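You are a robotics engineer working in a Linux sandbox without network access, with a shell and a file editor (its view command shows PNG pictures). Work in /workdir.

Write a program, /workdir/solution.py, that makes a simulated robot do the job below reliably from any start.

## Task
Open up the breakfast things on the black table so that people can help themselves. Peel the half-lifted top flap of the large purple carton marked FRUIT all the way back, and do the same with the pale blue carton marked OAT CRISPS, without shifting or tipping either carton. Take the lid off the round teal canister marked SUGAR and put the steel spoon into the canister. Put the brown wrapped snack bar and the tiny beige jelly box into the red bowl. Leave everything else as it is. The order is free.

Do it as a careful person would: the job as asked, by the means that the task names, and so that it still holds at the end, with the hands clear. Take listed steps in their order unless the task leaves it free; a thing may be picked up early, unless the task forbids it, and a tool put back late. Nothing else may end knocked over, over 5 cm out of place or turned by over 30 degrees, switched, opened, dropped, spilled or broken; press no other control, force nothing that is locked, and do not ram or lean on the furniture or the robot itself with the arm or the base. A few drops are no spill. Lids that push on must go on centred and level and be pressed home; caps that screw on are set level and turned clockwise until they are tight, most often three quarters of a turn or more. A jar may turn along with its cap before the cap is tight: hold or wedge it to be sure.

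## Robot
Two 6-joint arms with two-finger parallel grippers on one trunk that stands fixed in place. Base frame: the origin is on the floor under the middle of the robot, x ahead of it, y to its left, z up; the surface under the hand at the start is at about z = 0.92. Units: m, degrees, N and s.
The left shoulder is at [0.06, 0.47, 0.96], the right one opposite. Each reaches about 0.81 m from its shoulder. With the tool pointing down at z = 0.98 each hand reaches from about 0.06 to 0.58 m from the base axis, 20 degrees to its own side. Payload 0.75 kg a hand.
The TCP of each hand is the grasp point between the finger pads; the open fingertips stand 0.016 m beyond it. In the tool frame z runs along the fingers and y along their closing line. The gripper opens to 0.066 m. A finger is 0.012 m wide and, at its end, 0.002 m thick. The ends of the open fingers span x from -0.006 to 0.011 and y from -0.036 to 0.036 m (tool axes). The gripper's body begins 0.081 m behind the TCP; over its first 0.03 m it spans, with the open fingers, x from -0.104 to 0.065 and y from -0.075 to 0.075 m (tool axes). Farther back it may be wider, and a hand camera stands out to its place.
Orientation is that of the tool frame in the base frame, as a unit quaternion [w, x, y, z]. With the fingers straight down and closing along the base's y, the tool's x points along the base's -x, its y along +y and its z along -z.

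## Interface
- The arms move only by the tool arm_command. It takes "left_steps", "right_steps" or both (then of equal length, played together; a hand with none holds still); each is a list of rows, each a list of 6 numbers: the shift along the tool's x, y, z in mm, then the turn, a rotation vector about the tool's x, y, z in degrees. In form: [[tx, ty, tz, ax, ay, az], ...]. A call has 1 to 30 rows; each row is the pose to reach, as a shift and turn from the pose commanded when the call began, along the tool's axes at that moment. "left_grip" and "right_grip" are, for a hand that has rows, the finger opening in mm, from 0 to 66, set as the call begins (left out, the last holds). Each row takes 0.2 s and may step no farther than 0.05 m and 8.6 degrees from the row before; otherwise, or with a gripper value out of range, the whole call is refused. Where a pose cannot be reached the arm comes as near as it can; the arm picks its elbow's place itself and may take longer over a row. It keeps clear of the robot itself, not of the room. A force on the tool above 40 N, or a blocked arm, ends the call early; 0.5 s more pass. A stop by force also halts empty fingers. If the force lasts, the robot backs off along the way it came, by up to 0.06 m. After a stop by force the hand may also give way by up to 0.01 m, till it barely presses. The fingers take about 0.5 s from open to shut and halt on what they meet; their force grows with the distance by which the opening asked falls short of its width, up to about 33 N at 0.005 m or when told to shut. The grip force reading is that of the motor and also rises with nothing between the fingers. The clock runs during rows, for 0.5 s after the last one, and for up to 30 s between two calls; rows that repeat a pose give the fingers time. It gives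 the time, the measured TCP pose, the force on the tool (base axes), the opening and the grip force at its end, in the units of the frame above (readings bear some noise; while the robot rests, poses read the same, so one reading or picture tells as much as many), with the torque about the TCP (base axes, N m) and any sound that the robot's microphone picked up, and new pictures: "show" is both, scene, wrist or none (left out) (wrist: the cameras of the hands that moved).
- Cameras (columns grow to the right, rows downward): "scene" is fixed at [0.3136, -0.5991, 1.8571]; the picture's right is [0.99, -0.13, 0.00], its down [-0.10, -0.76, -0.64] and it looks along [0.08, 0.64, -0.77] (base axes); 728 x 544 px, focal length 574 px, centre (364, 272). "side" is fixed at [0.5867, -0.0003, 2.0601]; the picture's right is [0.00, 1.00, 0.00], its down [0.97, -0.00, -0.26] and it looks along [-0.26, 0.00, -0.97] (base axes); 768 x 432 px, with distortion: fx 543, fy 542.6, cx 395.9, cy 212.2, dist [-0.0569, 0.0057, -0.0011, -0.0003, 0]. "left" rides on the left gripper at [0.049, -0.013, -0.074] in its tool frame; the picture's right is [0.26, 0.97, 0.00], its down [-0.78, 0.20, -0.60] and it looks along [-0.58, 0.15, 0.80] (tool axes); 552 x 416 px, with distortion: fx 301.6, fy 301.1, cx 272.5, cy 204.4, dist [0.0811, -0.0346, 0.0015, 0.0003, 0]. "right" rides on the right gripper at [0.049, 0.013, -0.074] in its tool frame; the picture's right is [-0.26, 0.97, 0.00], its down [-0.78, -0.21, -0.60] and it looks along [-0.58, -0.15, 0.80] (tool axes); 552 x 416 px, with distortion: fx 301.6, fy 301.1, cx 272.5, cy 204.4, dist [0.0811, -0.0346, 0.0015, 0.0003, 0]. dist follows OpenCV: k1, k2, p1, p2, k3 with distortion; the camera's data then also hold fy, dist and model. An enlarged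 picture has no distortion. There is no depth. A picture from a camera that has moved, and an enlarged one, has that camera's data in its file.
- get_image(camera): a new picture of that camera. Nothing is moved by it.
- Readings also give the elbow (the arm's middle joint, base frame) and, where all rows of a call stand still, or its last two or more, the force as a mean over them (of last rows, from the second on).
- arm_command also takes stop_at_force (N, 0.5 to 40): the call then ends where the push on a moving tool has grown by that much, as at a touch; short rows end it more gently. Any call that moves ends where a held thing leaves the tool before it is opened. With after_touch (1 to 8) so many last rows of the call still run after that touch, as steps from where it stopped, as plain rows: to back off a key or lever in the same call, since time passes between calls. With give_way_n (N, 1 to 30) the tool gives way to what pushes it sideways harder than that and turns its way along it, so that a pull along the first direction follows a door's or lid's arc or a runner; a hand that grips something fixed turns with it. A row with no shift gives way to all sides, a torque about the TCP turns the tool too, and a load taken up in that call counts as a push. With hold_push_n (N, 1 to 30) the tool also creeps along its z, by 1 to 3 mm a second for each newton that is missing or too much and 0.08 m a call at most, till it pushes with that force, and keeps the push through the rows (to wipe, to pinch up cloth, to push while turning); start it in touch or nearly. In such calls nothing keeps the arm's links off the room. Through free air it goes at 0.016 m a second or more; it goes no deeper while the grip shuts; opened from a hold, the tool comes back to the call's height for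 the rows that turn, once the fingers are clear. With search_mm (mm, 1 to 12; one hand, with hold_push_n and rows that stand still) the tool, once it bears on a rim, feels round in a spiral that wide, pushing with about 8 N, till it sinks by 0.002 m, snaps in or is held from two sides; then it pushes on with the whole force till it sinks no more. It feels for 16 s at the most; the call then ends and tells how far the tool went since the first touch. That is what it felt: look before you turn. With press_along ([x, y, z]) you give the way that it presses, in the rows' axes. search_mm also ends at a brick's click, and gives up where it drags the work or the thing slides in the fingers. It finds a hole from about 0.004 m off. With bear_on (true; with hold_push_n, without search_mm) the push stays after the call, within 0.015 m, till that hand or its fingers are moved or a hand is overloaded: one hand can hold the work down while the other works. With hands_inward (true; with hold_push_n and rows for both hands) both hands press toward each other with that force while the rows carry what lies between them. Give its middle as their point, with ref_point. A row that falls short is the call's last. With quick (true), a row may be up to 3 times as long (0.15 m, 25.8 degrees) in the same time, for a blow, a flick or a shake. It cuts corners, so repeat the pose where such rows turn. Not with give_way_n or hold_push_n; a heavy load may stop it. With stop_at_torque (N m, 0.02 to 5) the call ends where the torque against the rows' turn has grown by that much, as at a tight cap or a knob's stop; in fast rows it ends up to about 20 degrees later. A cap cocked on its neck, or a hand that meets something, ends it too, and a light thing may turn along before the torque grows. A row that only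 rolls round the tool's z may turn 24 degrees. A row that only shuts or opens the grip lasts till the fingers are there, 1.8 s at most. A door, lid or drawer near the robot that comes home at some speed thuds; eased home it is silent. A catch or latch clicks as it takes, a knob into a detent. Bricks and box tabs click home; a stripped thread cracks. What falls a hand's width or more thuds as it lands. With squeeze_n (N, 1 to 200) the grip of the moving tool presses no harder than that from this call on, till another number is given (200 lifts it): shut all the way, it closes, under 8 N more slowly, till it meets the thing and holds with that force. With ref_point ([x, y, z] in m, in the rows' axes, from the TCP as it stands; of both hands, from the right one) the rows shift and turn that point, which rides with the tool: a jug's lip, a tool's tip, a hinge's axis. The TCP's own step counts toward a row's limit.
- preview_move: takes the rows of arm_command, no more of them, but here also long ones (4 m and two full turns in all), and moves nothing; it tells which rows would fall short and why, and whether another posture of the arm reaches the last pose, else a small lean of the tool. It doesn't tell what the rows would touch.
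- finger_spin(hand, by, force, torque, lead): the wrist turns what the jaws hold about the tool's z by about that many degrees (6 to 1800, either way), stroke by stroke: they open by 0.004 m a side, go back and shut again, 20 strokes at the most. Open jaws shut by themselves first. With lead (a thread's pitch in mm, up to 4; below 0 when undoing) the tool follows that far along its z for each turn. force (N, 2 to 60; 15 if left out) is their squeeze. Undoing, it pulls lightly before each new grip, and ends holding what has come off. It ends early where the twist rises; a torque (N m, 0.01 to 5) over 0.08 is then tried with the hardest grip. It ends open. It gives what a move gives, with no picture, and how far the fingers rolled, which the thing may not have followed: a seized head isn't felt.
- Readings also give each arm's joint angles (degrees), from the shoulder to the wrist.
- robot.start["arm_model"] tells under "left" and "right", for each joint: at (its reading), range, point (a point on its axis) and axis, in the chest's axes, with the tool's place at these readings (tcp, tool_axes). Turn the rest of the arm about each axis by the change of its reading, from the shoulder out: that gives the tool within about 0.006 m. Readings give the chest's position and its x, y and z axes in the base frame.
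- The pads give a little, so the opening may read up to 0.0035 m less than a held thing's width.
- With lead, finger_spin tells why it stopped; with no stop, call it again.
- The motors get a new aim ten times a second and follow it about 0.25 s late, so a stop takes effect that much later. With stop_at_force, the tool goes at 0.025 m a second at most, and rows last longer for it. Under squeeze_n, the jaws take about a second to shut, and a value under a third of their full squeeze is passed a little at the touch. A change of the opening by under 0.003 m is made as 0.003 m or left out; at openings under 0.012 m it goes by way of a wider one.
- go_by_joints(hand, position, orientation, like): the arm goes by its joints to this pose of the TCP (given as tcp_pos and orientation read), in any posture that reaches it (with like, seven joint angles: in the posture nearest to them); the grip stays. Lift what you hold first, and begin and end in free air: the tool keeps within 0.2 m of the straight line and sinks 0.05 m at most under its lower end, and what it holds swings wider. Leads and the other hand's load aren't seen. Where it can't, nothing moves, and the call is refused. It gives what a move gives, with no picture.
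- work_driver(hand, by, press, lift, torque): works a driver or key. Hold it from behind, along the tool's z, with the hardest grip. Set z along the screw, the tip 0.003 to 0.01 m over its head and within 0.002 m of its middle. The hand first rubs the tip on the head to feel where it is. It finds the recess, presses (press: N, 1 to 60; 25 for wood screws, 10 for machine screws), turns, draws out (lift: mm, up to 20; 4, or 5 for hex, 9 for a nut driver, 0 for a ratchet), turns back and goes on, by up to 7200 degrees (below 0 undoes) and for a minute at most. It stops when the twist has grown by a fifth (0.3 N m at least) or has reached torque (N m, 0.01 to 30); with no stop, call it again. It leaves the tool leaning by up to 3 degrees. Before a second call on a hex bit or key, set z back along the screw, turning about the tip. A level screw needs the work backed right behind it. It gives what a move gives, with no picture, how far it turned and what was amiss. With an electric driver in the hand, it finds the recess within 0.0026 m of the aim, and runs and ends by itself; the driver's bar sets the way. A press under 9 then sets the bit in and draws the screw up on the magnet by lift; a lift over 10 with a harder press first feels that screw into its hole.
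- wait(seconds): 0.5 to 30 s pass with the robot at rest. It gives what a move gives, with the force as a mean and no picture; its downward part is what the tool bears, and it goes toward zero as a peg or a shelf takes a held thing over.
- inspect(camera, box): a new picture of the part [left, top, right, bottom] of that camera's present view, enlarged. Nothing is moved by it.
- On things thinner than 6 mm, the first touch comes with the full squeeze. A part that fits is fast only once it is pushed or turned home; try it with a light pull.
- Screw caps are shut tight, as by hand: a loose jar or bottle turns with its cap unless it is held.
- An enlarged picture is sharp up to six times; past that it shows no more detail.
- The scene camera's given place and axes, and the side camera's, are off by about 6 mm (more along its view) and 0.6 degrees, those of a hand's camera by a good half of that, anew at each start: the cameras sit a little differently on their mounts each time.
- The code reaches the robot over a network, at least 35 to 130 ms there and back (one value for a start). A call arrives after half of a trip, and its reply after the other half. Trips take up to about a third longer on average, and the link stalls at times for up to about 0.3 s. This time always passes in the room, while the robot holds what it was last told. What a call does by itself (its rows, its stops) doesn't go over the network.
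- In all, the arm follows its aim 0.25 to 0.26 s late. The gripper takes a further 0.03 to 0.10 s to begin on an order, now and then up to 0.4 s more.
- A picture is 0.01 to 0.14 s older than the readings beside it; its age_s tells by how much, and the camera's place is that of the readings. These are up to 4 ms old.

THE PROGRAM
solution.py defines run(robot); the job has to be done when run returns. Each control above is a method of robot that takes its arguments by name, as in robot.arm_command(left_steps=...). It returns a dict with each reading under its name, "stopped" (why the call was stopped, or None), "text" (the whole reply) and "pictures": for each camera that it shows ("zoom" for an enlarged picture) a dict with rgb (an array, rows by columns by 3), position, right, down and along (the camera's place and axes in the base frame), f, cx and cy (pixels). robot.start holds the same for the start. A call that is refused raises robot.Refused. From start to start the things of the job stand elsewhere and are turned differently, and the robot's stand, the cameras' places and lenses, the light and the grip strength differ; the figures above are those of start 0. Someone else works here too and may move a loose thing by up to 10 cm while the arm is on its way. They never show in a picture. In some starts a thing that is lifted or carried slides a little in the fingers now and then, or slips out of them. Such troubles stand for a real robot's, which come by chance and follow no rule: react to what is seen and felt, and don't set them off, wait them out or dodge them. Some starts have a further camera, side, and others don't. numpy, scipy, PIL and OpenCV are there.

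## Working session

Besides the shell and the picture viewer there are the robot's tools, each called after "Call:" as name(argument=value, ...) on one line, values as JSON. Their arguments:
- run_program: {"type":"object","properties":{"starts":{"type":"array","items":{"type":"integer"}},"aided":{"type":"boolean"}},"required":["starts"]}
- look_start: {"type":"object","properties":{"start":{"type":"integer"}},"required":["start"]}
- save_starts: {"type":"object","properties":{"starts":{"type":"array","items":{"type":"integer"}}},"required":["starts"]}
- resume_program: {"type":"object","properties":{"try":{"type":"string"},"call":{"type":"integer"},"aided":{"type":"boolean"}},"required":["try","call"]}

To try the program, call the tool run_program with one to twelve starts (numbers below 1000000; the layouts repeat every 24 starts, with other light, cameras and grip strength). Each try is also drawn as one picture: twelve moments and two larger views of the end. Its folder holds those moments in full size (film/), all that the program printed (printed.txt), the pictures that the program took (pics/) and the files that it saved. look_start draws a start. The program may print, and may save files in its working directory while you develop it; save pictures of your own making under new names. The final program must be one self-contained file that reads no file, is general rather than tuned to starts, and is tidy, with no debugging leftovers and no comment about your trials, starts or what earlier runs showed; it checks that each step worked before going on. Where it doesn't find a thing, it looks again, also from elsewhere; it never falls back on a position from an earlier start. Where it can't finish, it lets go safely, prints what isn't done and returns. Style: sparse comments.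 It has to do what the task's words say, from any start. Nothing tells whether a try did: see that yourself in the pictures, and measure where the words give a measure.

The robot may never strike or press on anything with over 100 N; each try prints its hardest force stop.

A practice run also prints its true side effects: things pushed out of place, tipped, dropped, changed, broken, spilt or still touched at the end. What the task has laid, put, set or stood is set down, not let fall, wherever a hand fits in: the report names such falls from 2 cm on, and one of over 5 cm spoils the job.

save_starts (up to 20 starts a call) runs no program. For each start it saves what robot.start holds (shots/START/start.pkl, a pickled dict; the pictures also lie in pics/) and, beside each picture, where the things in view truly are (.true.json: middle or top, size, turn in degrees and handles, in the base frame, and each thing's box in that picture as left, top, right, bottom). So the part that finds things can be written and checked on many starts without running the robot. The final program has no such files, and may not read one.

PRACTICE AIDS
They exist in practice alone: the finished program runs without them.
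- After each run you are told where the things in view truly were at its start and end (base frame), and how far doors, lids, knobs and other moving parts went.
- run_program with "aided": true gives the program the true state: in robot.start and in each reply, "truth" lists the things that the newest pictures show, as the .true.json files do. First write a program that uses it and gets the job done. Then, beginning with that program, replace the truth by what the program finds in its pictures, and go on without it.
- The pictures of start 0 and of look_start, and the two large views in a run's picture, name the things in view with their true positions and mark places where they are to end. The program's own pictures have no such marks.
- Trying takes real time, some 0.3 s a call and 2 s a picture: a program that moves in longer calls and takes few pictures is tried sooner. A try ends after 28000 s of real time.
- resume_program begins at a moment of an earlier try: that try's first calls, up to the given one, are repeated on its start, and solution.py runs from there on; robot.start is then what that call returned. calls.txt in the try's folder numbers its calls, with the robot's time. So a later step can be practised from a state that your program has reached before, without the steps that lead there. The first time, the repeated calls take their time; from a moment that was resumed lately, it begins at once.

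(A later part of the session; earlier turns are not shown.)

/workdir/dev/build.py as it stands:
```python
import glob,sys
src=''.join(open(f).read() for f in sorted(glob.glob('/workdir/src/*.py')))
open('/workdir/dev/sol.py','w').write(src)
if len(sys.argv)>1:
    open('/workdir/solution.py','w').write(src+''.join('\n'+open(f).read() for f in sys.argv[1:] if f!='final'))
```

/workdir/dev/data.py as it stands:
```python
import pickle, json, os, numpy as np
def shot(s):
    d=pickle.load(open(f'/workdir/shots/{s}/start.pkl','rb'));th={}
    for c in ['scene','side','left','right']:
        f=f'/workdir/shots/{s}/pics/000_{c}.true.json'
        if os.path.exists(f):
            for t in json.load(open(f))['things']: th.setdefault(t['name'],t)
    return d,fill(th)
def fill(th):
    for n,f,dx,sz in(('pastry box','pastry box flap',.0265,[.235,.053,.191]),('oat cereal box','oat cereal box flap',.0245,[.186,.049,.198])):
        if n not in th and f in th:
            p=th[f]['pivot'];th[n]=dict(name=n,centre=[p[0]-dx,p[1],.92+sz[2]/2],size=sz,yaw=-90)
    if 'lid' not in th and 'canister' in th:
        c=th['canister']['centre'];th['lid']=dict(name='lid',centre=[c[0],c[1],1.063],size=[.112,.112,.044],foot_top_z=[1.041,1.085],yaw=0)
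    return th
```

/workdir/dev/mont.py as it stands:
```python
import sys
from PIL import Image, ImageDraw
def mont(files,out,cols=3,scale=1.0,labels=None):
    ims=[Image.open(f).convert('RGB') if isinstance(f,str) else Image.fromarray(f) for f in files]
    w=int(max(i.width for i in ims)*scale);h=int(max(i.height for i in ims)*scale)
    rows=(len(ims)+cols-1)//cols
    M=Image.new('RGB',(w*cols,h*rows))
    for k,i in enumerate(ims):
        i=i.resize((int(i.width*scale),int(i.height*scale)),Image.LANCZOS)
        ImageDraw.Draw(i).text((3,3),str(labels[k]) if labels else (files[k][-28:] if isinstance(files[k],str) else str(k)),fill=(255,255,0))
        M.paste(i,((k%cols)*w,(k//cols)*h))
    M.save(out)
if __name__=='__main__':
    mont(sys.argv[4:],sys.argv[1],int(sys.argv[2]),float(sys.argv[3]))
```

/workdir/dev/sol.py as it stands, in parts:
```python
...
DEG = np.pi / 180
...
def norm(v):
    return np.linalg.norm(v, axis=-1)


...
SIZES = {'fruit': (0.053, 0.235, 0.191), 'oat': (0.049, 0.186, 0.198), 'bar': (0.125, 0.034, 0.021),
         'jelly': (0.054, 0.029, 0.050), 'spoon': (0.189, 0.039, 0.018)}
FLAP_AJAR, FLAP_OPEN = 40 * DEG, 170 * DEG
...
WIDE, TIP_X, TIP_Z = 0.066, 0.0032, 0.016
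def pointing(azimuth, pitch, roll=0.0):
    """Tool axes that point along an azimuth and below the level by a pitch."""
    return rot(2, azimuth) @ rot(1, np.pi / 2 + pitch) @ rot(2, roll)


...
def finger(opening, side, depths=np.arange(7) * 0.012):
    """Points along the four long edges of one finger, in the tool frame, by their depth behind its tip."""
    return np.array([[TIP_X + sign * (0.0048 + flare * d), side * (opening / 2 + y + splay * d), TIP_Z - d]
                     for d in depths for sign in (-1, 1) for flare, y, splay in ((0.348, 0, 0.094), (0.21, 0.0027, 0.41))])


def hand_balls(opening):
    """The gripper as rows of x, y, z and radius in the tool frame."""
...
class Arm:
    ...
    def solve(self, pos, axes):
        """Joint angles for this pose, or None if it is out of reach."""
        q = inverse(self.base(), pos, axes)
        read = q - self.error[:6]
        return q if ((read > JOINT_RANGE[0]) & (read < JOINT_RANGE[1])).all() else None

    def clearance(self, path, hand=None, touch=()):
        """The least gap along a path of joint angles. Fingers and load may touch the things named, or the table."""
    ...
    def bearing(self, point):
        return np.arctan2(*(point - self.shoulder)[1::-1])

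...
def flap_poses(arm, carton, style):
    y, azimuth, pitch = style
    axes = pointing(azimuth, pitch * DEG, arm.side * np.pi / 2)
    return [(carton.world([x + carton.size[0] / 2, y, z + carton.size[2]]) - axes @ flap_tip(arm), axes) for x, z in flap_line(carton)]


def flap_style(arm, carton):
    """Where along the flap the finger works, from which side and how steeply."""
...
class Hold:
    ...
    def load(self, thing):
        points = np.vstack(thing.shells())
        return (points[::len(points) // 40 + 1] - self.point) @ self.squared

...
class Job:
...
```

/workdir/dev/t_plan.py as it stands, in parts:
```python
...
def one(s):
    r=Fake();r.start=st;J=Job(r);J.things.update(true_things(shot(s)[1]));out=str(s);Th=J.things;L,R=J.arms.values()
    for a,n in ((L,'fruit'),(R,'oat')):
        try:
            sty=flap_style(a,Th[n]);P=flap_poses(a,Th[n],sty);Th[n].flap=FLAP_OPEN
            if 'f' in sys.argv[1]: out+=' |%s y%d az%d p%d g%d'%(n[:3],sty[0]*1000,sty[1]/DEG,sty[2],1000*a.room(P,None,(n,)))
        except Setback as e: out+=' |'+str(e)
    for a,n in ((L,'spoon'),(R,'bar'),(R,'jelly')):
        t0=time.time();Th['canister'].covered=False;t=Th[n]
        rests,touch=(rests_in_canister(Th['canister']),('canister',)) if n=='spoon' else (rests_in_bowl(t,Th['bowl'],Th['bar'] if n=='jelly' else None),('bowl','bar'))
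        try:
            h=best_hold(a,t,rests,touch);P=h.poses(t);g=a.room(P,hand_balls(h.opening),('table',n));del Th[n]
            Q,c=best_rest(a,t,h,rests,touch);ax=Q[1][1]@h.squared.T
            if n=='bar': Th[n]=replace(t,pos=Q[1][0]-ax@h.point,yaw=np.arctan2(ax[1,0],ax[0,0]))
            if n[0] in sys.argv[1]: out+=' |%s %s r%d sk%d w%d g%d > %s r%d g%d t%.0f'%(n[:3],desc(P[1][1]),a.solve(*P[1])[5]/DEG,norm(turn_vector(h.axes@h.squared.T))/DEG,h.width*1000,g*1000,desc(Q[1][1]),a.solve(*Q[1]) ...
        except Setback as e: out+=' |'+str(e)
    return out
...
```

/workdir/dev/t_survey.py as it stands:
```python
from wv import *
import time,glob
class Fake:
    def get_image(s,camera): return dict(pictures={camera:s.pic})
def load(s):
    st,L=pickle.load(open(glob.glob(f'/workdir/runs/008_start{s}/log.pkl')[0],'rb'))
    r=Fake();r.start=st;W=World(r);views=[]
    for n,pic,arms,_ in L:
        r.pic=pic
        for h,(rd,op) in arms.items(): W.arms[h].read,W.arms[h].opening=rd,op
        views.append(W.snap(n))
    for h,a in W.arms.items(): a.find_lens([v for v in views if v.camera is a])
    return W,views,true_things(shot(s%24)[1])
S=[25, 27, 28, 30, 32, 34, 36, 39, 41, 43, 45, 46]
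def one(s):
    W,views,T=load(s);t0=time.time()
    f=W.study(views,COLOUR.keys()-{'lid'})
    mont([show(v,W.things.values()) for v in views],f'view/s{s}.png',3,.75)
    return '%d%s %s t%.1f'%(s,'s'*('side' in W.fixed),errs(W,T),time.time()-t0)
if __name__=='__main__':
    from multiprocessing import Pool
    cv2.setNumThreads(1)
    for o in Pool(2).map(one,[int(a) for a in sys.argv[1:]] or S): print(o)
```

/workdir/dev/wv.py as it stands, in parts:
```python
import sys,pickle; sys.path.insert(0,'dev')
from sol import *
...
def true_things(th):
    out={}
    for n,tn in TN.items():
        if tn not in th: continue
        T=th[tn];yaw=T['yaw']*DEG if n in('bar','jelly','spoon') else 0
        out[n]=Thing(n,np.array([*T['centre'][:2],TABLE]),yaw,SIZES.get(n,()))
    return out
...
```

```bash
cd /workdir && OMP_NUM_THREADS=1 python3 dev/flapsim.py dev/flaplog.pkl 1 oat | cut -c1-330
```

```text
016_start0 az29 p26 40+1aF7.2 44+0aF2.2 50+0aB2 55+0aF6.0 62+0aF4.6 68-0aF5.2 74-1aB5 83-1aB5 89-2aB5 94-2aB20 98-2aF5.1 99-2aF5.1 103-1iF5.4 106-1iF7.1 112-1iF4.3 117-1iF7.8 122-1iF3.2
016_start1 az42 p26 42-1aF8.7 48+1aF7.8 51-0aB1 56-1aB1 61-1aB1 70-1aF4.2 74-2aF5.5 83-3aF1.2 94-8aB5[-5] 106-13aB9[-4] 107-8aF2.4[+2] 107-4aB30[+2] 107-1aF5.2[+3] 107+1aF5.2[+2] 107+5aF5.9[+2] 109+6aF5.3[+4] 111+6aF5.3 111+6aF5.3 111+10iF3.2 116+11iF5.9 120+10iF8.0
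016_start10 az1 p26 41+1aB2 45+1aB3 50+0aF5.6 58+0aF3.6 63+0aF5.1 69+0aF3.0 75+0aB4 83+1aB15 87+0aF4.9 89+1iF4.9 92+2iF6.0 98+2iF5.8 103+2iF5.5 106+2iF4.6 114+2iF7.6 117+1iF4.9 122+1iF3.0
016_start3 az14 p26 40+1aF5.4 45+1aB2 54+0aF2.2 59+0aF5.0 64+1aF5.2 69+0aF5.1 78-0aB9 86-1aB11 89-1aF5.0 91+2iF6.2 94+2iF6.2 100+3iF5.6 104+3iF7.3 108+2iF4.3 114+2iF7.4 122+3iF3.4 125+2iF9.2
016_start4 az15 p26 43-1aF6.3 48-2aB3 54-1aF5.6 61-2aF2.3 66-1aF5.2 74-3aB4 85-7aB11[-2] 93-9aB26[-2] 98-10aF4.9 101-10aF4.9 102-9iF5.0 103-4iF6.2[+2] 106-3iF6.7 107-0iF4.6 113-0iF7.1 118+0iF6.7 122+0iF3.1
016_start5 az1 p26 42-1aF5.3 47-1aB1 53-2aF5.6 61-2aB1 65-2aF5.1 73-2aF4.9 81-4aB12[-3] 98-12aB30[-8] 100-7aF4.9 100-5aF5.0 101-4iF5.4 104+0iF5.4 106+2iF7.0 110+2iF4.1 116+2iF7.9 120+3iF5.2 123+3iF2.5
017_start10 az12 p29 46-0aF5.5 52-0aF4.9 58-0aF1.6 65-0aB4 72-2aB4 76-1aF5.1 80-1iF5.0 89-1iF6.0 96-1iF6.4 102-1iF6.0 110-1iF8.0 118-1iF8.0
017_start3 az40 p26 40+4aF8.3[+2] 45+6aF7.3[+2] 51+5aF1.0 60+4aF1.4 68+2aB2[-2] 75+1aB3 80+1aF5.4 82+3iF5.3 90+3iF6.8 100+1iF7.4 108+2iF7.6 114+2iF8.4 120+2iF8.2
017_start5 az0 p29 44-2aF6.4 51-2aB3 58-2aF5.2 66-3aB5[-2] 75-4aB1 78-3aF5.0[+2] 81-3iF4.9 84+1iF7.4 93+0iF6.7 102+1iF6.3 108+2iF7.7 115+1iF7.6 122+2iF3.0
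017_start6 az11 p26 42-0aF5.9 49-1aF4.7 56-1aF2.7 63-1aB4 69-2aB6 75-2iF5.0 76+7iF6.6[+4] 76+14iF7.1[+4] 76+23iF7.3[+5] 76+30iF6.9[+2] 76+36iF8.0[+5] 77+42iF8.4[+3] 77+51iF3.1[+3] 77+58iF8.6[+5] 77+69iF1.1[+2] 77+75iF8.3[+4] 77+80iB-0[-3] 77+83iB1[-3] 77+88iB1[-3] 77+90iB2 77+93iB3
```

```bash
cd /workdir && cat > dev/t_az.py <<'E'
import sys;sys.path.insert(0,'/workdir/dev')
from t_survey import *
st=shot(0)[0]
def one(s):
    r=Fake();r.start=st;J=Job(r);J.things.update(true_things(shot(s)[1]));out='L%d'%s;Th=J.things;L,R=J.arms.values()
    for a,n in ((R,'oat'),(L,'fruit')):
        c=Th[n];out+=' |%s %.2f,%.2f b%d:'%(n[:3],*c.pos[:2],a.bearing(c.pos)/DEG)
        sty=flap_style(a,c);out+=' y%d az%d p%d'%(sty[0]*1000,sty[1]/DEG,sty[2])
        pl=copy(a);pl.things={**Th,n:replace(c,flap=FLAP_OPEN)}
        for sh in (0,.35,.7,1):
            sty2=(sty[0],a.bearing(c.pos)*sh,26);path=[pl.solve(*p) for p in flap_poses(a,c,sty2)]
            out+=' [%s]'%('-' if any(q is None for q in path) else 'e%d g%d'%(path[-2][2]/DEG,1000*pl.clearance(path,hand_balls(WIDE),(n,))))
        Th[n]=replace(c,flap=FLAP_OPEN)
    return out
if __name__=='__main__':
    from multiprocessing import Pool
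    for o in Pool(2).map(one,range(24)): print(o)
E
python3 dev/build.py && OMP_NUM_THREADS=1 python3 dev/t_az.py
```

```text
L0 |oat 0.55,-0.04 b41: y-55 az41 p26 [-] [e29 g12] [e37 g10] [e37 g16] |fru 0.55,0.21 b-28: y20 az0 p29 [e54 g10] [e59 g10] [e61 g8] [e61 g7]
L1 |oat 0.55,-0.03 b41: y-55 az41 p26 [-] [e26 g12] [e35 g10] [e35 g16] |fru 0.55,0.22 b-27: y20 az0 p29 [e55 g10] [e60 g10] [e62 g8] [e62 g7]
L2 |oat 0.55,-0.04 b41: y-55 az41 p26 [-] [e27 g12] [e35 g10] [e35 g16] |fru 0.55,0.21 b-27: y20 az0 p29 [e55 g10] [e59 g10] [e62 g8] [e62 g7]
L3 |oat 0.55,-0.06 b40: y-55 az40 p26 [-] [e34 g12] [e41 g10] [e41 g15] |fru 0.55,0.19 b-29: y20 az0 p29 [e51 g10] [e56 g10] [e59 g8] [e59 g7]
L4 |oat 0.55,-0.05 b40: y-55 az40 p26 [-] [e31 g12] [e39 g10] [e39 g15] |fru 0.55,0.20 b-28: y20 az0 p29 [e53 g10] [e58 g10] [e60 g8] [e60 g7]
L5 |oat 0.55,-0.20 b28: y-20 az0 p29 [e53 g14] [e58 g13] [e60 g11] [e60 g9] |fru 0.55,0.05 b-40: y55 az-28 p26 [-] [e31 g9] [e38 g7] [e38 g7]
L6 |oat 0.60,-0.14 b31: y-55 az22 p26 [e26 g14] [e36 g13] [e39 g11] [e39 g10] |fru 0.60,0.11 b-33: y55 az-23 p26 [-] [e27 g9] [e32 g8] [e32 g7]
L7 |oat 0.58,-0.17 b29: y-55 az10 p26 [e42 g14] [e48 g13] [e50 g11] [e50 g10] |fru 0.59,0.08 b-36: y55 az-25 p26 [-] [e24 g9] [e31 g8] [e31 g7]
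L8 |oat 0.55,-0.19 b30: y-20 az10 p29 [e50 g14] [e55 g13] [e58 g11] [e58 g9] |fru 0.55,0.06 b-39: y55 az-27 p26 [-] [e36 g9] [e42 g7] [e42 g7]
L9 |oat 0.55,-0.08 b38: y-55 az38 p26 [e28 g14] [e41 g13] [e46 g10] [e46 g14] |fru 0.55,0.17 b-31: y20 az-10 p29 [e46 g10] [e52 g9] [e56 g8] [e56 g7]
L10 |oat 0.55,-0.15 b33: y-40 az11 p29 [e46 g14] [e53 g13] [e56 g10] [e56 g8] |fru 0.55,0.10 b-37: y55 az-12 p26 [e35 g10] [e45 g9] [e50 g8] [e49 g7]
L11 |oat 0.60,-0.14 b31: y-55 az22 p26 [e26 g14] [e36 g13] [e39 g11] [e39 g10] |fru 0.60,0.11 b-33: y55 az-23 p26 [-] [e27 g9] [e32 g8] [e32 g7]
L12 |oat 0.57,-0.12 b34: y-55 az12 p26 [e36 g14] [e45 g13] [e48 g10] [e48 g11] |fru 0.57,0.13 b-33: y55 az-11 p26 [e38 g10] [e46 g9] [e49 g8] [e49 g7]
L13 |oat 0.55,-0.12 b35: y-55 az12 p29 [e43 g14] [e51 g13] [e54 g10] [e54 g12] |fru 0.55,0.13 b-34: y55 az-12 p29 [e44 g10] [e51 g9] [e54 g8] [e54 g7]
L14 |oat 0.60,-0.15 b30: y-55 az10 p26 [e29 g14] [e38 g13] [e41 g11] [e41 g10] |fru 0.60,0.10 b-34: y55 az-23 p26 [-] [e24 g9] [e30 g8] [e29 g7]
L15 |oat 0.55,-0.11 b36: y-55 az12 p26 [e39 g14] [e48 g13] [e52 g10] [e52 g12] |fru 0.55,0.14 b-33: y55 az-11 p29 [e47 g10] [e54 g9] [e57 g8] [e56 g7]
L16 |oat 0.55,-0.14 b34: y-55 az12 p29 [e46 g14] [e53 g13] [e56 g10] [e56 g11] |fru 0.55,0.12 b-35: y55 az-12 p29 [e40 g10] [e49 g9] [e52 g8] [e52 g7]
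L17 |oat 0.57,-0.12 b34: y-55 az12 p26 [e35 g14] [e44 g13] [e47 g10] [e47 g11] |fru 0.57,0.13 b-33: y55 az-11 p26 [e37 g10] [e45 g9] [e48 g8] [e48 g7]
L18 |oat 0.55,-0.09 b37: y-55 az13 p26 [e34 g14] [e44 g13] [e49 g10] [e49 g13] |fru 0.55,0.16 b-32: y40 az-11 p29 [e47 g10] [e54 g9] [e57 g8] [e57 g7]
L19 |oat 0.55,-0.11 b36: y-55 az12 p26 [e39 g14] [e48 g13] [e52 g10] [e52 g12] |fru 0.55,0.14 b-33: y55 az-11 p29 [e47 g10] [e54 g9] [e56 g8] [e56 g7]
L20 |oat 0.55,-0.13 b34: y-55 az12 p29 [e45 g14] [e52 g13] [e56 g10] [e55 g11] |fru 0.55,0.12 b-35: y55 az-12 p29 [e41 g10] [e50 g9] [e53 g8] [e53 g7]
L21 |oat 0.60,-0.10 b34: y-55 az24 p26 [-] [e24 g13] [e31 g10] [e30 g11] |fru 0.60,0.15 b-30: y55 az-21 p26 [e29 g10] [e37 g9] [e40 g8] [e40 g7]
L22 |oat 0.55,-0.07 b39: y-55 az39 p26 [e22 g14] [e37 g13] [e43 g10] [e43 g14] |fru 0.55,0.18 b-30: y20 az-10 p29 [e49 g10] [e55 g9] [e58 g8] [e58 g7]
L23 |oat 0.55,-0.15 b32: y-40 az11 p29 [e47 g14] [e54 g13] [e57 g10] [e56 g8] |fru 0.55,0.10 b-37: y55 az-13 p26 [e34 g10] [e45 g9] [e49 g8] [e49 g7]
```

```bash
cd /workdir && cat > dev/flap2.py <<'E'
"""2-DoF (flap, tilt) quasi-static model, vectorised over scenarios; mm"""
import sys;sys.path.insert(0,'/workdir/dev')
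from wv import *
TAB,BEND=13.5,105*DEG
def outline(axes,side):
    """upper silhouette: far point, rear tip corner, front tip corner, low front corner (from the TCP)"""
    F=(finger(WIDE,-side,(0,.03))@axes.T)[:,[0,2]]*1000
    up=F[[0,2]];k=up[:,0].argsort();far=F[[4,6]][k[0]];low=F[[1,3]][k[1]]
    C=up[k[1]]+[.01,0]
    return np.array([far,up[k[0]],C,low])
def dot(a,b): return a[0]*b[0]+a[1]*b[1]
def run2(path,P,w,H,mu,M0,th0=40*DEG,trace=False):
    """path (K,2,N), P (4,2,N)"""
    N=path.shape[2];th=np.full(N,th0);al=np.zeros(N);mx=np.zeros(N);mn=np.zeros(N);T=[];fail=np.zeros(N);ex=np.zeros(N)
    S=P[1:]-P[:-1];Nn=np.stack([-S[:,1],S[:,0]],1)/np.hypot(S[:,0],S[:,1])[:,None]
    for p0,p1 in zip(path,path[1:]):
        fall=np.clip(-al,-.002,.002);a1=al+fall
        q=p1-a1*np.array([p1[1]+H,-(p1[0]+w*(a1<0))]);v=p1-p0
        c,s=np.cos(th),np.sin(th);e=np.array([-w*c-TAB*np.cos(th-BEND),w*s+TAB*np.sin(th-BEND)])
        D=((e-q-P[:3])*Nn).sum(1);k=D.argmax(0);i=np.arange(N);pen=-D[k,i];n=Nn[k,:,i].T;p=e
        pen=np.where((pen<2.5)&(th<150*DEG),pen,-1)
        for j in(2,3):
            t=q+P[j];r=-t[0]*c+t[1]*s;h=t[0]*s+t[1]*c;use=(h>pen)&(r<w)&(h<3)
            pen=np.where(use,h,pen);n=np.where(use,np.array([s,c]),n);p=np.where(use,t,p)
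        a=np.array([p[1],-p[0]]);bf=a+[[H],[0]];bb=bf-[[0],[w]];t=np.array([n[1],-n[0]]);M=M0*(1-abs(al)/(w/H))
        b=np.where(al<0,bb,bf);na=np.maximum(dot(n,a),2)
        dth=np.clip(pen/na,0,.05);f=n+mu*np.tanh(40*dot(t,v-b*fall-a*dth))*t;fa=np.maximum(dot(f,a),1e-3)
        fw,bw=dot(f,bf)/fa,-dot(f,bb)/fa;ok=(pen<=0)|((fw<M)&(bw<M))
        ex+=np.clip(np.maximum(fw,bw)-5.6,0,4)*dth
        back=np.where(al==0,bw>fw,al<0);b=np.where(back,bb,bf);nb=dot(n,b);nb=np.where(abs(nb)<5,5,nb);pen0=pen+nb*fall
        dT=pen0/nb;f=n+mu*np.tanh(40*dot(t,v-b*dT))*t;lam=np.where(back,-M,M)/dot(f,b)
        okT=(lam>0)&(lam*dot(f,a)<=1)&((al!=0)|((dT<0)==back))
        u=v+n*(pen0-dot(n,v));det=a[0]*b[1]-a[1]*b[0];det=np.where(abs(det)<300,300*np.sign(det+1e-9),det)
        sth,sal=(u[0]*b[1]-u[1]*b[0])/det,(a[0]*u[1]-a[1]*u[0])/det
        okT|=sth<0
        th=np.minimum(th+np.where(ok,dth,np.where(okT,0,np.clip(sth,0,.03))),170*DEG)
        new=al+np.where(ok,fall,np.clip(np.where(okT,dT,sal),-.004,.004));al=np.where(new*al<0,0,np.clip(new,-.2,.2))
        mx=np.maximum(mx,al);mn=np.minimum(mn,al)
        if trace: T.append((th/DEG,al*H))
    return np.array(T) if trace else (th/DEG,mx*H,-mn*H,ex)
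if __name__=='__main__':
    for run,k,side,rows in pickle.load(open('dev/flaplog.pkl','rb')):
        if k!='oat': continue
        rows=[r for r in rows[:-3] if r[2]<125];w,_,H=np.multiply(SIZES[k],1000);pts=np.array([r[0][[0,2]]*1000+[.5,0] for r in rows])
        path=np.array([a+(b-a)*u for a,b in zip(pts,pts[1:]) for u in np.arange(14)/14]+[pts[-1]])
        M0=np.array([6.2,6.6,7,7.5]);T=run2(np.repeat(path[...,None],4,2),np.repeat(outline(rows[5][1],side)[...,None],4,2),w,H,1.,M0,trace=True)[13::14]
        piv=np.array([r[3]-rows[0][3] for r in rows])*1000
        print(run,'true fw %.0f bw %.0f end %.0f'%(piv.max(),-piv.min(),rows[-1][2]),'| fw',T[:,1].max(0).round(),'bw',-T[:,1].min(0).round(),'end',T[-1,0].round())
E
OMP_NUM_THREADS=1 python3 dev/flap2.py
```

```text
016_start0 true fw 1 bw -0 end 122 | fw [2. 2. 2. 2.] bw [0. 0. 0. 0.] end [126. 126. 126. 126.]
016_start1 true fw 6 bw 9 end 120 | fw [2. 2. 2. 2.] bw [1. 1. 1. 1.] end [129. 129. 130. 130.]
016_start10 true fw 1 bw -0 end 122 | fw [3. 3. 3. 3.] bw [-0. -0. -0. -0.] end [128. 128. 128. 128.]
016_start3 true fw 1 bw -0 end 125 | fw [3. 3. 3. 3.] bw [-0. -0. -0. -0.] end [129. 129. 129. 129.]
016_start4 true fw 1 bw 4 end 122 | fw [18.  3.  2.  2.] bw [-0. -0. -0. -0.] end [ 86. 126. 126. 126.]
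016_start5 true fw 1 bw 10 end 123 | fw [4. 4. 4. 4.] bw [-0. -0. -0. -0.] end [133. 133. 133. 133.]
017_start10 true fw 1 bw -0 end 118 | fw [21. 21. 20. 18.] bw [-0. -0. -0. -0.] end [73. 74. 75. 78.]
017_start3 true fw 4 bw -0 end 120 | fw [23. 22. 19. 12.] bw [-0. -0. -0. -0.] end [76. 79. 84. 99.]
017_start5 true fw 1 bw 2 end 122 | fw [21. 20. 20. 18.] bw [-0. -0. -0. -0.] end [79. 81. 80. 85.]
017_start6 true fw 38 bw -0 end 77 | fw [33. 32. 31. 31.] bw [-0. -0. -0. -0.] end [76. 79. 81. 82.]
```

```bash
cd /workdir && python3 - <<'E'
s=open('dev/flap2.py').read()
s=s.replace("        okT|=sth<0\n","""        Ms=np.where(back,-M,M);fs=np.array([b[1]-a[1]*Ms,a[0]*Ms-b[0]])/det
        okS=(abs(dot(fs,t))<=mu*dot(fs,n))&(sth>=0);held=(al!=0)&(pen0>-.02)
        ok=np.where(held,~okS&~okT,ok|(al!=0));okT=(okT&~(held&okS))|(sth<0)
""")
s=s.replace("M0=np.array([6.2,6.6,7,7.5])","M0=np.array([6.6,7,7.5,8.2])").replace("w,H,1.,M0","w,H,float(sys.argv[1]),M0")
open('dev/flap2.py','w').write(s)
E
for m in 0.7 1 1.3; do OMP_NUM_THREADS=1 python3 dev/flap2.py $m | cut -c1-120; echo; done
```

```text
016_start0 true fw 1 bw -0 end 122 | fw [2. 2. 2. 0.] bw [-0. -0. -0. -0.] end [126. 126. 126. 126.]
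016_start1 true fw 6 bw 9 end 120 | fw [2. 1. 0. 0.] bw [ 1.  1.  0. -0.] end [130. 132. 132. 132.]
016_start10 true fw 1 bw -0 end 122 | fw [3. 3. 2. 0.] bw [-0. -0. -0. -0.] end [128. 128. 129. 132.]
016_start3 true fw 1 bw -0 end 125 | fw [2. 2. 1. 0.] bw [-0. -0. -0. -0.] end [133. 133. 133. 133.]
016_start4 true fw 1 bw 4 end 122 | fw [2. 1. 1. 0.] bw [-0. -0. -0. -0.] end [126. 126. 126. 126.]
016_start5 true fw 1 bw 10 end 123 | fw [4. 4. 4. 0.] bw [3. 4. 3. 4.] end [133. 133. 133. 135.]
017_start10 true fw 1 bw -0 end 118 | fw [21. 21.  7.  0.] bw [-0. -0. -0. -0.] end [ 73.  73. 103. 118.]
017_start3 true fw 4 bw -0 end 120 | fw [23. 21. 12.  0.] bw [-0. -0. -0. -0.] end [ 76.  80.  99. 123.]
017_start5 true fw 1 bw 2 end 122 | fw [20. 20.  0.  0.] bw [-0. -0. -0. -0.] end [ 81.  81. 125. 125.]
017_start6 true fw 38 bw -0 end 77 | fw [33. 32. 31.  0.] bw [-0. -0. -0. -0.] end [111. 112. 112. 170.]

016_start0 true fw 1 bw -0 end 122 | fw [2. 2. 2. 2.] bw [0. 0. 0. 0.] end [126. 126. 126. 126.]
016_start1 true fw 6 bw 9 end 120 | fw [2. 2. 2. 0.] bw [1. 1. 1. 1.] end [129. 130. 130. 132.]
016_start10 true fw 1 bw -0 end 122 | fw [3. 3. 3. 2.] bw [-0. -0. -0. -0.] end [128. 128. 128. 129.]
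016_start3 true fw 1 bw -0 end 125 | fw [2. 2. 2. 1.] bw [-0. -0. -0. -0.] end [133. 133. 133. 133.]
016_start4 true fw 1 bw 4 end 122 | fw [3. 2. 2. 1.] bw [-0. -0. -0. -0.] end [126. 126. 126. 126.]
016_start5 true fw 1 bw 10 end 123 | fw [4. 4. 4. 4.] bw [3. 3. 3. 3.] end [133. 133. 133. 133.]
017_start10 true fw 1 bw -0 end 118 | fw [21. 20. 18.  0.] bw [-0. -0. -0. -0.] end [ 74.  75.  78. 118.]
017_start3 true fw 4 bw -0 end 120 | fw [21. 19. 17.  6.] bw [-0. -0. -0. -0.] end [ 80.  84.  89. 111.]
017_start5 true fw 1 bw 2 end 122 | fw [20. 20. 18.  0.] bw [-0. -0. -0. -0.] end [ 81.  81.  86. 125.]
017_start6 true fw 38 bw -0 end 77 | fw [32. 31. 31. 28.] bw [-0. -0. -0. -0.] end [112. 112. 112. 113.]

016_start0 true fw 1 bw -0 end 122 | fw [2. 2. 2. 2.] bw [0. 0. 0. 0.] end [126. 126. 126. 126.]
016_start1 true fw 6 bw 9 end 120 | fw [2. 2. 2. 2.] bw [1. 1. 1. 1.] end [129. 129. 130. 130.]
016_start10 true fw 1 bw -0 end 122 | fw [3. 3. 3. 3.] bw [-0. -0. -0. -0.] end [128. 128. 128. 128.]
016_start3 true fw 1 bw -0 end 125 | fw [2. 2. 2. 2.] bw [-0. -0. -0. -0.] end [133. 133. 133. 133.]
016_start4 true fw 1 bw 4 end 122 | fw [3. 2. 2. 1.] bw [-0. -0. -0. -0.] end [126. 126. 126. 126.]
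016_start5 true fw 1 bw 10 end 123 | fw [4. 4. 4. 4.] bw [3. 3. 3. 3.] end [133. 133. 133. 133.]
017_start10 true fw 1 bw -0 end 118 | fw [19. 18. 17. 17.] bw [-0. -0. -0. -0.] end [77. 78. 81. 81.]
017_start3 true fw 4 bw -0 end 120 | fw [21. 19. 17. 10.] bw [-0. -0. -0. -0.] end [ 81.  85.  89. 103.]
017_start5 true fw 1 bw 2 end 122 | fw [20. 19. 18. 11.] bw [-0. -0. -0. -0.] end [ 81.  83.  86. 118.]
017_start6 true fw 38 bw -0 end 77 | fw [31. 31. 30. 28.] bw [-0. -0. -0. -0.] end [112. 112. 112. 113.]
```

```bash
cd /workdir && cat > dev/flapopt.py <<'E'
from flap2 import *
def scen(n,seed,azs,ref='mid'):
    g=np.random.default_rng(seed);P=[]
    for az in g.choice(azs,n):
        ax=pointing(az*DEG+g.normal(0,.01),(27+g.normal(0,1.2))*DEG,-np.pi/2);tip=(ax@[TIP_X,WIDE/2+.0013,TIP_Z])[[0,2]]*1000
        o=outline(ax,-1);P.append(o-tip)
    return dict(P=np.stack(P,-1),mu=g.uniform(.8,1.3,n),M0=g.uniform(6.6,8.3,n),noise=g.normal(0,1.7,(1,2,n))+g.normal(0,1,(27,2,n))*np.array([.9,1.2])[:,None])
def evalu(Ws,S,w=49,H=198,trace=False):
    paths=[];n=len(S['mu'])
    for W in Ws:
        L=np.r_[0,np.cumsum(norm(np.diff(W,axis=0)))];u=np.linspace(0,L[-1],27);pts=np.c_[np.interp(u,L,W[:,0]),np.interp(u,L,W[:,1])][...,None]+S['noise']
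        paths.append((pts[:-1,None]+(pts[1:]-pts[:-1])[:,None]*(np.arange(10)/10)[None,:,None,None]).reshape(-1,2,n))
    m=len(Ws);o=run2(np.concatenate(paths,2),np.tile(S['P'],m),w,H,np.tile(S['mu'],m),np.tile(S['M0'],m),trace=trace)
    return o if trace else [x.reshape(m,n) for x in o]
def cost(o):
    th,fw,bw,ex=o;return (np.minimum(fw,15)**1.5+np.minimum(3*bw,15)**1.5+3*ex+np.clip(150-th,0,30)*2).mean(1)
def full(x,w=49): return np.vstack([[-w-3,x[1]],x.reshape(-1,2),[w-20,8]])
def report(W,azs,w=49,H=198):
    for az in azs:
        th,fw,bw,ex=[x[0] for x in evalu([W],scen(400,99,[az]),w,H)]
        print('az',az,'fw 50/95/max',np.percentile(fw,[50,95,100]).round(1),'bw',np.percentile(bw,[50,95,100]).round(1),'fw>6: %.1f%% unopened %.1f%%'%(100*(fw>6).mean(),100*(th<145).mean()),'ex %.2f'%ex.mean())
if __name__=='__main__':
    azs=[int(a) for a in sys.argv[1].split(',')]
    x=np.array([(-30,9),(-30,22),(-22,33),(-10,39),(4,39),(17,34),(28,22)],float).ravel();sg=np.full(len(x),2.5)
    g=np.random.default_rng(0)
    for it in range(60):
        X=x+sg*g.normal(0,1,(24,len(x)));X[:,1]=np.clip(X[:,1],8,11);c=cost(evalu([full(a) for a in X],scen(100,it,azs)));k=c.argsort()[:6]
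        sg=np.maximum(.8*sg+.2*np.sqrt(((X[k]-x)**2).mean(0)),.5);x=X[k].mean(0)
    print(azs,'cost %.1f'%np.median(c),x.round(1).reshape(-1,2).tolist());report(full(x),(0,12,25,40))
E
cd dev && sed -i "s#sys.path.insert(0,'dev')#sys.path.insert(0,'/workdir/dev')#" wv.py && cd .. && export OMP_NUM_THREADS=1 && (python3 dev/flapopt.py 0,12 > /tmp/a.out & python3 dev/flapopt.py 25,35 > /tmp/b.out; wait); cat /tmp/a.out /tmp/b.out; python3 - <<'E'
import sys;sys.path.insert(0,'/workdir/dev')
from flapopt import *
print('old');report(np.array([(-52,9),(-30,9),(-15,31),(19,33),(36,20),(29,8.)]),(0,12,25,40))
E
```

```text
[0, 12] cost 7.4 [[-33.7, 9.6], [-17.8, 8.1], [-14.8, 24.4], [-5.4, 38.7], [10.0, 42.7], [19.7, 38.6], [27.7, 23.8]]
az 0 fw 50/95/max [0.5 3.4 9.3] bw [-0.   0.6 11.1] fw>6: 0.2% unopened 0.0% ex 0.88
az 12 fw 50/95/max [0.6 3.4 9.9] bw [-0.   0.3 11.1] fw>6: 0.8% unopened 0.0% ex 0.93
az 25 fw 50/95/max [ 0.7  3.7 10.5] bw [-0.   0.1 10.3] fw>6: 1.5% unopened 0.0% ex 1.01
az 40 fw 50/95/max [ 0.9  4.4 11.3] bw [-0.   0.5  9.5] fw>6: 2.8% unopened 0.0% ex 1.17
[25, 35] cost 7.4 [[-25.6, 9.6], [-21.0, 5.5], [-13.2, 30.0], [-4.3, 40.1], [10.7, 43.1], [20.1, 38.2], [26.9, 25.1]]
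az 0 fw 50/95/max [0.4 3.2 8.8] bw [-0.   1.6 12.2] fw>6: 0.5% unopened 0.0% ex 0.89
az 12 fw 50/95/max [0.4 3.4 8.7] bw [-0.   1.3 11.6] fw>6: 0.5% unopened 0.0% ex 0.92
az 25 fw 50/95/max [0.5 3.7 9.1] bw [-0.   0.8 11.1] fw>6: 0.8% unopened 0.0% ex 0.97
az 40 fw 50/95/max [0.7 4.  9.3] bw [-0.   0.8 10.7] fw>6: 1.0% unopened 0.0% ex 1.06
old
az 0 fw 50/95/max [32.9 39.6 39.6] bw [-0.   0.9  1.9] fw>6: 85.2% unopened 54.2% ex 7.93
az 12 fw 50/95/max [32.7 39.6 39.6] bw [-0.   0.6  1.9] fw>6: 86.5% unopened 53.2% ex 7.86
az 25 fw 50/95/max [32.3 39.6 39.6] bw [-0.   0.2  1.7] fw>6: 86.8% unopened 51.0% ex 7.89
az 40 fw 50/95/max [13.5 39.6 39.6] bw [-0.   0.   0.7] fw>6: 91.2% unopened 48.5% ex 7.92
```

```bash
cd /workdir && cat > dev/t_depth.py <<'E'
from flap2 import *
for run,k,side,rows in pickle.load(open(sys.argv[1],'rb')):
    if k!=sys.argv[2]: continue
    w,_,H=np.multiply(SIZES[k],1000);out=[]
    for r in rows:
        if not 47<r[2]<int(sys.argv[3]): continue
        P=outline(r[1],side)+r[0][[0,2]]*1000+[.5,0];d=np.array([r[3]-rows[0][3],r[4]-rows[0][4]])*1000;th=r[2]*DEG+d[0]/H
        e=d+[-w*np.cos(th)-TAB*np.cos(th-BEND),w*np.sin(th)+TAB*np.sin(th-BEND)]
        gap=e[1]-np.interp(e[0],P[:3,0],P[:3,1]);tg=-((P[2]-d)@[np.sin(th),np.cos(th)])
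        out.append('%.0f:d%.0f g%.0f t%.0f%s'%(r[2],P[2,0]-e[0],gap,tg,'[%+.0f]'%d[0] if abs(d[0])>1.5 else ''))
    print(run,' '.join(out))
E
python3 dev/t_depth.py dev/flaplog.pkl oat 112 | head -9| cut -c1-300;  python3 dev/t_depth.py dev/flaplog.pkl fruit 112 | cut -c1-300
```

```text
016_start0 50:d12 g4 t8 55:d13 g5 t7 62:d13 g5 t5 68:d13 g5 t4 74:d12 g5 t4 83:d11 g5 t3 89:d9 g5 t4 94:d8 g5 t5 98:d7 g6 t5 99:d9 g6 t2 103:d9 g7 t2 106:d9 g7 t2
016_start1 48:d11 g7 t10 51:d10 g7 t11 56:d9 g8 t10 61:d7 g7 t11 70:d7 g7 t9 74:d7 g8 t8 83:d6 g8 t8 94:d7 g7 t6[-5] 106:d5 g8 t6[-9] 107:d6 g7 t5[-7] 107:d6 g6 t5[-5] 107:d6 g6 t6[-2] 107:d7 g7 t4 107:d7 g7 t4[+2] 109:d4 g6 t7[+6] 111:d6 g8 t4[+6] 111:d8 g9 t2[+6] 111:d10 g10 t-0[+6]
016_start10 50:d13 g0 t6 58:d13 g0 t5 63:d14 g0 t4 69:d14 g1 t3 75:d12 g1 t2 83:d11 g0 t3 87:d11 g1 t2 89:d13 g0 t0 92:d13 g1 t-0 98:d12 g3 t-0 103:d11 g5 t0 106:d10 g7 t-0
016_start3 54:d14 g2 t6 59:d14 g2 t4 64:d15 g2 t3 69:d15 g3 t1 78:d13 g2 t1 86:d11 g3 t2 89:d13 g3 t0 91:d14 g3 t-1 94:d14 g3 t-2 100:d13 g5 t-2 104:d13 g6 t-2 108:d11 g9 t-2
016_start4 48:d11 g3 t9 54:d11 g4 t8 61:d12 g3 t6 66:d13 g3 t4 74:d11 g4 t4 85:d9 g5 t5[-2] 93:d7 g5 t5[-4] 98:d8 g5 t4[-4] 101:d7 g5 t5[-3] 102:d8 g5 t4[-2] 103:d9 g5 t3 106:d9 g5 t2 107:d10 g7 t0
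016_start5 47:d11 g2 t9 53:d12 g2 t7 61:d11 g2 t7 65:d11 g2 t6 73:d11 g2 t4 81:d12 g2 t3[-2] 98:d11 g3 t1[-10] 100:d-1 g8 t12 100:d5 g4 t7 100:d7 g3 t5 101:d8 g4 t4 104:d10 g4 t1 106:d11 g4 t-0 110:d10 g7 t-0
017_start10 52:d12 g2 t8 58:d12 g3 t6 65:d10 g3 t6 72:d8 g4 t7 76:d11 g3 t4 80:d13 g4 t2 89:d12 g5 t2 96:d10 g9 t2 102:d9 g11 t2 110:d8 g11 t2
017_start3 51:d13 g6 t8[+4] 60:d14 g6 t6[+3] 68:d13 g6 t4 75:d10 g6 t5 80:d12 g7 t3 82:d14 g8 t0[+2] 90:d14 g9 t-1 100:d11 g11 t0 108:d10 g12 t-0
017_start5 51:d10 g2 t9 58:d11 g3 t8 66:d11 g2 t6 75:d11 g3 t5[-2] 78:d11 g2 t4 81:d12 g2 t2 84:d13 g5 t1 93:d13 g5 t-0 102:d10 g8 t0 108:d10 g7 t-0
016_start0 52:d15 g0 t5 54:d19 g1 t2 57:d20 g1 t1 68:d17 g2 t1 75:d15 g5 t1 81:d14 g4 t1 87:d13 g3 t1 93:d12 g5 t1 98:d11 g6 t1 102:d10 g7 t1 108:d9 g7 t1
016_start1 48:d14 g1 t6 53:d15 g1 t5 59:d16 g1 t3 64:d15 g1 t2 70:d15 g1 t1 77:d13 g1 t2 82:d11 g1 t3 88:d11 g2 t2 91:d12 g2 t1 94:d12 g3 t1 100:d11 g6 t0 106:d9 g8 t1 111:d9 g8 t0
016_start10 47:d16 g4 t7 52:d16 g4 t6 56:d18 g5 t4 62:d18 g5 t2 70:d17 g5 t1 76:d15 g6 t1 81:d14 g5 t1 88:d12 g5 t1 93:d12 g6 t0 96:d12 g6 t0 102:d11 g6 t0 106:d11 g7 t-0 112:d10 g10 t-0
016_start3 48:d12 g1 t8[-3] 50:d12 g1 t7 54:d13 g0 t6 61:d13 g1 t5 65:d13 g1 t4 70:d12 g1 t4 80:d11 g2 t3[-3] 91:d12 g2 t2[-8] 97:d12 g1 t1[-9] 96:d12 g1 t1[-5] 96:d12 g1 t1[-3] 99:d12 g1 t1[-2] 103:d11 g1 t1 105:d11 g1 t0 108:d12 g2 t-1
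016_start4 48:d14 g0 t6 54:d15 g0 t4 59:d16 g0 t3 64:d16 g0 t2 72:d14 g1 t1 77:d12 g1 t3 84:d11 g1 t3 88:d12 g0 t2 91:d12 g1 t1 95:d12 g2 t0 100:d12 g3 t0 104:d11 g5 t0 108:d10 g5 t0
016_start5 48:d14 g6 t9 53:d13 g6 t8 61:d12 g6 t6 64:d12 g7 t6 70:d12 g7 t4 77:d11 g7 t5 84:d10 g6 t4 92:d10 g7 t3[-3] 107:d10 g6 t2[-12] 108:d10 g7 t1[-10] 112:d11 g6 t0[-9] 112:d12 g6 t-2[-2] 107:d12 g6 t-1[+3] 103:d12 g7 t-1[+9] 94:d12 g7 t0[+17] 91:d14 g8 t-3[+20] 96:d14 g8 t-4[+20] 96:d14 g10 t
017_start10 48:d19 g6 t7 54:d18 g6 t5 62:d18 g6 t3 68:d17 g6 t2 74:d14 g6 t2 80:d14 g7 t1 88:d12 g9 t1 96:d10 g13 t1 104:d9 g14 t1 109:d8 g14 t1
017_start3 53:d12 g1 t7 59:d12 g1 t6 66:d13 g1 t4 73:d12 g1 t3[-3] 78:d12 g1 t3 79:d14 g2 t1 86:d15 g1 t-1 92:d14 g5 t-2 98:d14 g4 t-2 104:d13 g5 t-2 110:d13 g4 t-2
017_start5 56:d14 g6 t7 61:d13 g6 t6 69:d12 g6 t5 74:d10 g6 t5 80:d10 g6 t4 86:d11 g6 t3 91:d11 g6 t2 96:d11 g6 t2 103:d11 g6 t1 108:d11 g7 t0 106:d14 g6 t-3[+8] 112:d14 g7 t-4[+8]
017_start6 52:d19 g5 t4 58:d19 g5 t2 65:d18 g6 t2 73:d15 g7 t1 79:d15 g10 t1 87:d13 g13 t1 95:d11 g14 t1 103:d8 g17 t1 111:d6 g18 t1
```

```bash
cd /workdir && python3 - <<'E'
s=open('dev/flap2.py').read()
s=s.replace("far=F[[4,6]][k[0]]","far=F[[4,6]][k[1]]").replace("return np.array([far,up[k[0]],C,low])","return np.array([far,(far+C)/2,C,low])")
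open('dev/flap2.py','w').write(s)
E
export OMP_NUM_THREADS=1; python3 dev/t_depth.py dev/flaplog.pkl oat 104 | head -6| cut -c1-220; for m in 1 1.3; do python3 dev/flap2.py $m | cut -c1-120; echo; done
```

```text
016_start0 50:d12 g1 t8 55:d13 g1 t7 62:d13 g1 t5 68:d13 g1 t4 74:d12 g1 t4 83:d11 g1 t3 89:d9 g2 t4 94:d8 g1 t5 98:d7 g2 t5 99:d9 g2 t2 103:d9 g3 t2
016_start1 48:d11 g0 t10 51:d10 g1 t11 56:d9 g2 t10 61:d7 g2 t11 70:d7 g3 t9 74:d7 g3 t8 83:d6 g3 t8 94:d7 g2 t6[-5]
016_start10 50:d13 g0 t6 58:d13 g0 t5 63:d14 g0 t4 69:d14 g0 t3 75:d12 g1 t2 83:d11 g0 t3 87:d11 g0 t2 89:d13 g0 t0 92:d13 g1 t-0 98:d12 g3 t-0 103:d11 g5 t0
016_start3 54:d14 g0 t6 59:d14 g0 t4 64:d15 g0 t3 69:d15 g0 t1 78:d13 g0 t1 86:d11 g1 t2 89:d13 g0 t0 91:d14 g0 t-1 94:d14 g1 t-2 100:d13 g3 t-2
016_start4 48:d11 g2 t9 54:d11 g2 t8 61:d12 g2 t6 66:d13 g1 t4 74:d11 g2 t4 85:d9 g3 t5[-2] 93:d7 g3 t5[-4] 98:d8 g3 t4[-4] 101:d7 g4 t5[-3] 102:d8 g4 t4[-2] 103:d9 g3 t3
016_start5 47:d11 g2 t9 53:d12 g2 t7 61:d11 g2 t7 65:d11 g2 t6 73:d11 g2 t4 81:d12 g2 t3[-2] 98:d11 g3 t1[-10] 100:d-1 g8 t12 100:d5 g4 t7 100:d7 g3 t5 101:d8 g4 t4
016_start0 true fw 1 bw -0 end 122 | fw [2. 2. 2. 2.] bw [2. 2. 2. 2.] end [126. 126. 126. 126.]
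016_start1 true fw 6 bw 9 end 120 | fw [7. 7. 7. 7.] bw [14. 13. 11. 12.] end [129. 130. 130. 132.]
016_start10 true fw 1 bw -0 end 122 | fw [3. 3. 3. 2.] bw [-0. -0. -0. -0.] end [128. 128. 128. 129.]
016_start3 true fw 1 bw -0 end 125 | fw [2. 2. 2. 1.] bw [0. 0. 0. 0.] end [133. 133. 133. 133.]
016_start4 true fw 1 bw 4 end 122 | fw [2. 2. 2. 0.] bw [4. 4. 3. 3.] end [126. 126. 126. 126.]
016_start5 true fw 1 bw 10 end 123 | fw [4. 4. 4. 4.] bw [3. 3. 3. 3.] end [133. 133. 133. 133.]
017_start10 true fw 1 bw -0 end 118 | fw [7. 7. 7. 0.] bw [ 0. -0. -0. -0.] end [103. 103. 103. 118.]
017_start3 true fw 4 bw -0 end 120 | fw [16. 15. 11.  6.] bw [-0. -0. -0. -0.] end [ 92.  92. 102. 111.]
017_start5 true fw 1 bw 2 end 122 | fw [16.  7.  7.  0.] bw [0. 0. 0. 0.] end [ 89. 125. 125. 125.]
017_start6 true fw 38 bw -0 end 77 | fw [30. 29.  5.  4.] bw [1. 1. 0. 0.] end [113. 113. 170. 170.]

016_start0 true fw 1 bw -0 end 122 | fw [2. 2. 2. 2.] bw [2. 2. 2. 2.] end [126. 126. 126. 126.]
016_start1 true fw 6 bw 9 end 120 | fw [7. 7. 7. 7.] bw [12. 12. 14. 14.] end [129. 129. 130. 130.]
016_start10 true fw 1 bw -0 end 122 | fw [3. 3. 3. 3.] bw [-0. -0. -0. -0.] end [128. 128. 128. 128.]
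016_start3 true fw 1 bw -0 end 125 | fw [2. 2. 2. 2.] bw [0. 0. 0. 0.] end [133. 133. 133. 133.]
016_start4 true fw 1 bw 4 end 122 | fw [2. 2. 2. 1.] bw [3. 3. 3. 3.] end [126. 126. 126. 126.]
016_start5 true fw 1 bw 10 end 123 | fw [4. 4. 4. 4.] bw [3. 3. 3. 3.] end [133. 133. 133. 133.]
017_start10 true fw 1 bw -0 end 118 | fw [7. 7. 7. 7.] bw [4. 3. 3. 2.] end [103. 103. 103. 103.]
017_start3 true fw 4 bw -0 end 120 | fw [15. 15. 12.  8.] bw [1. 1. 1. 0.] end [ 92.  92. 100. 107.]
017_start5 true fw 1 bw 2 end 122 | fw [16.  7.  7.  5.] bw [2. 2. 2. 2.] end [ 89. 125. 125. 125.]
017_start6 true fw 38 bw -0 end 77 | fw [30. 29.  9.  4.] bw [2. 2. 2. 2.] end [113. 113. 170. 170.]
```

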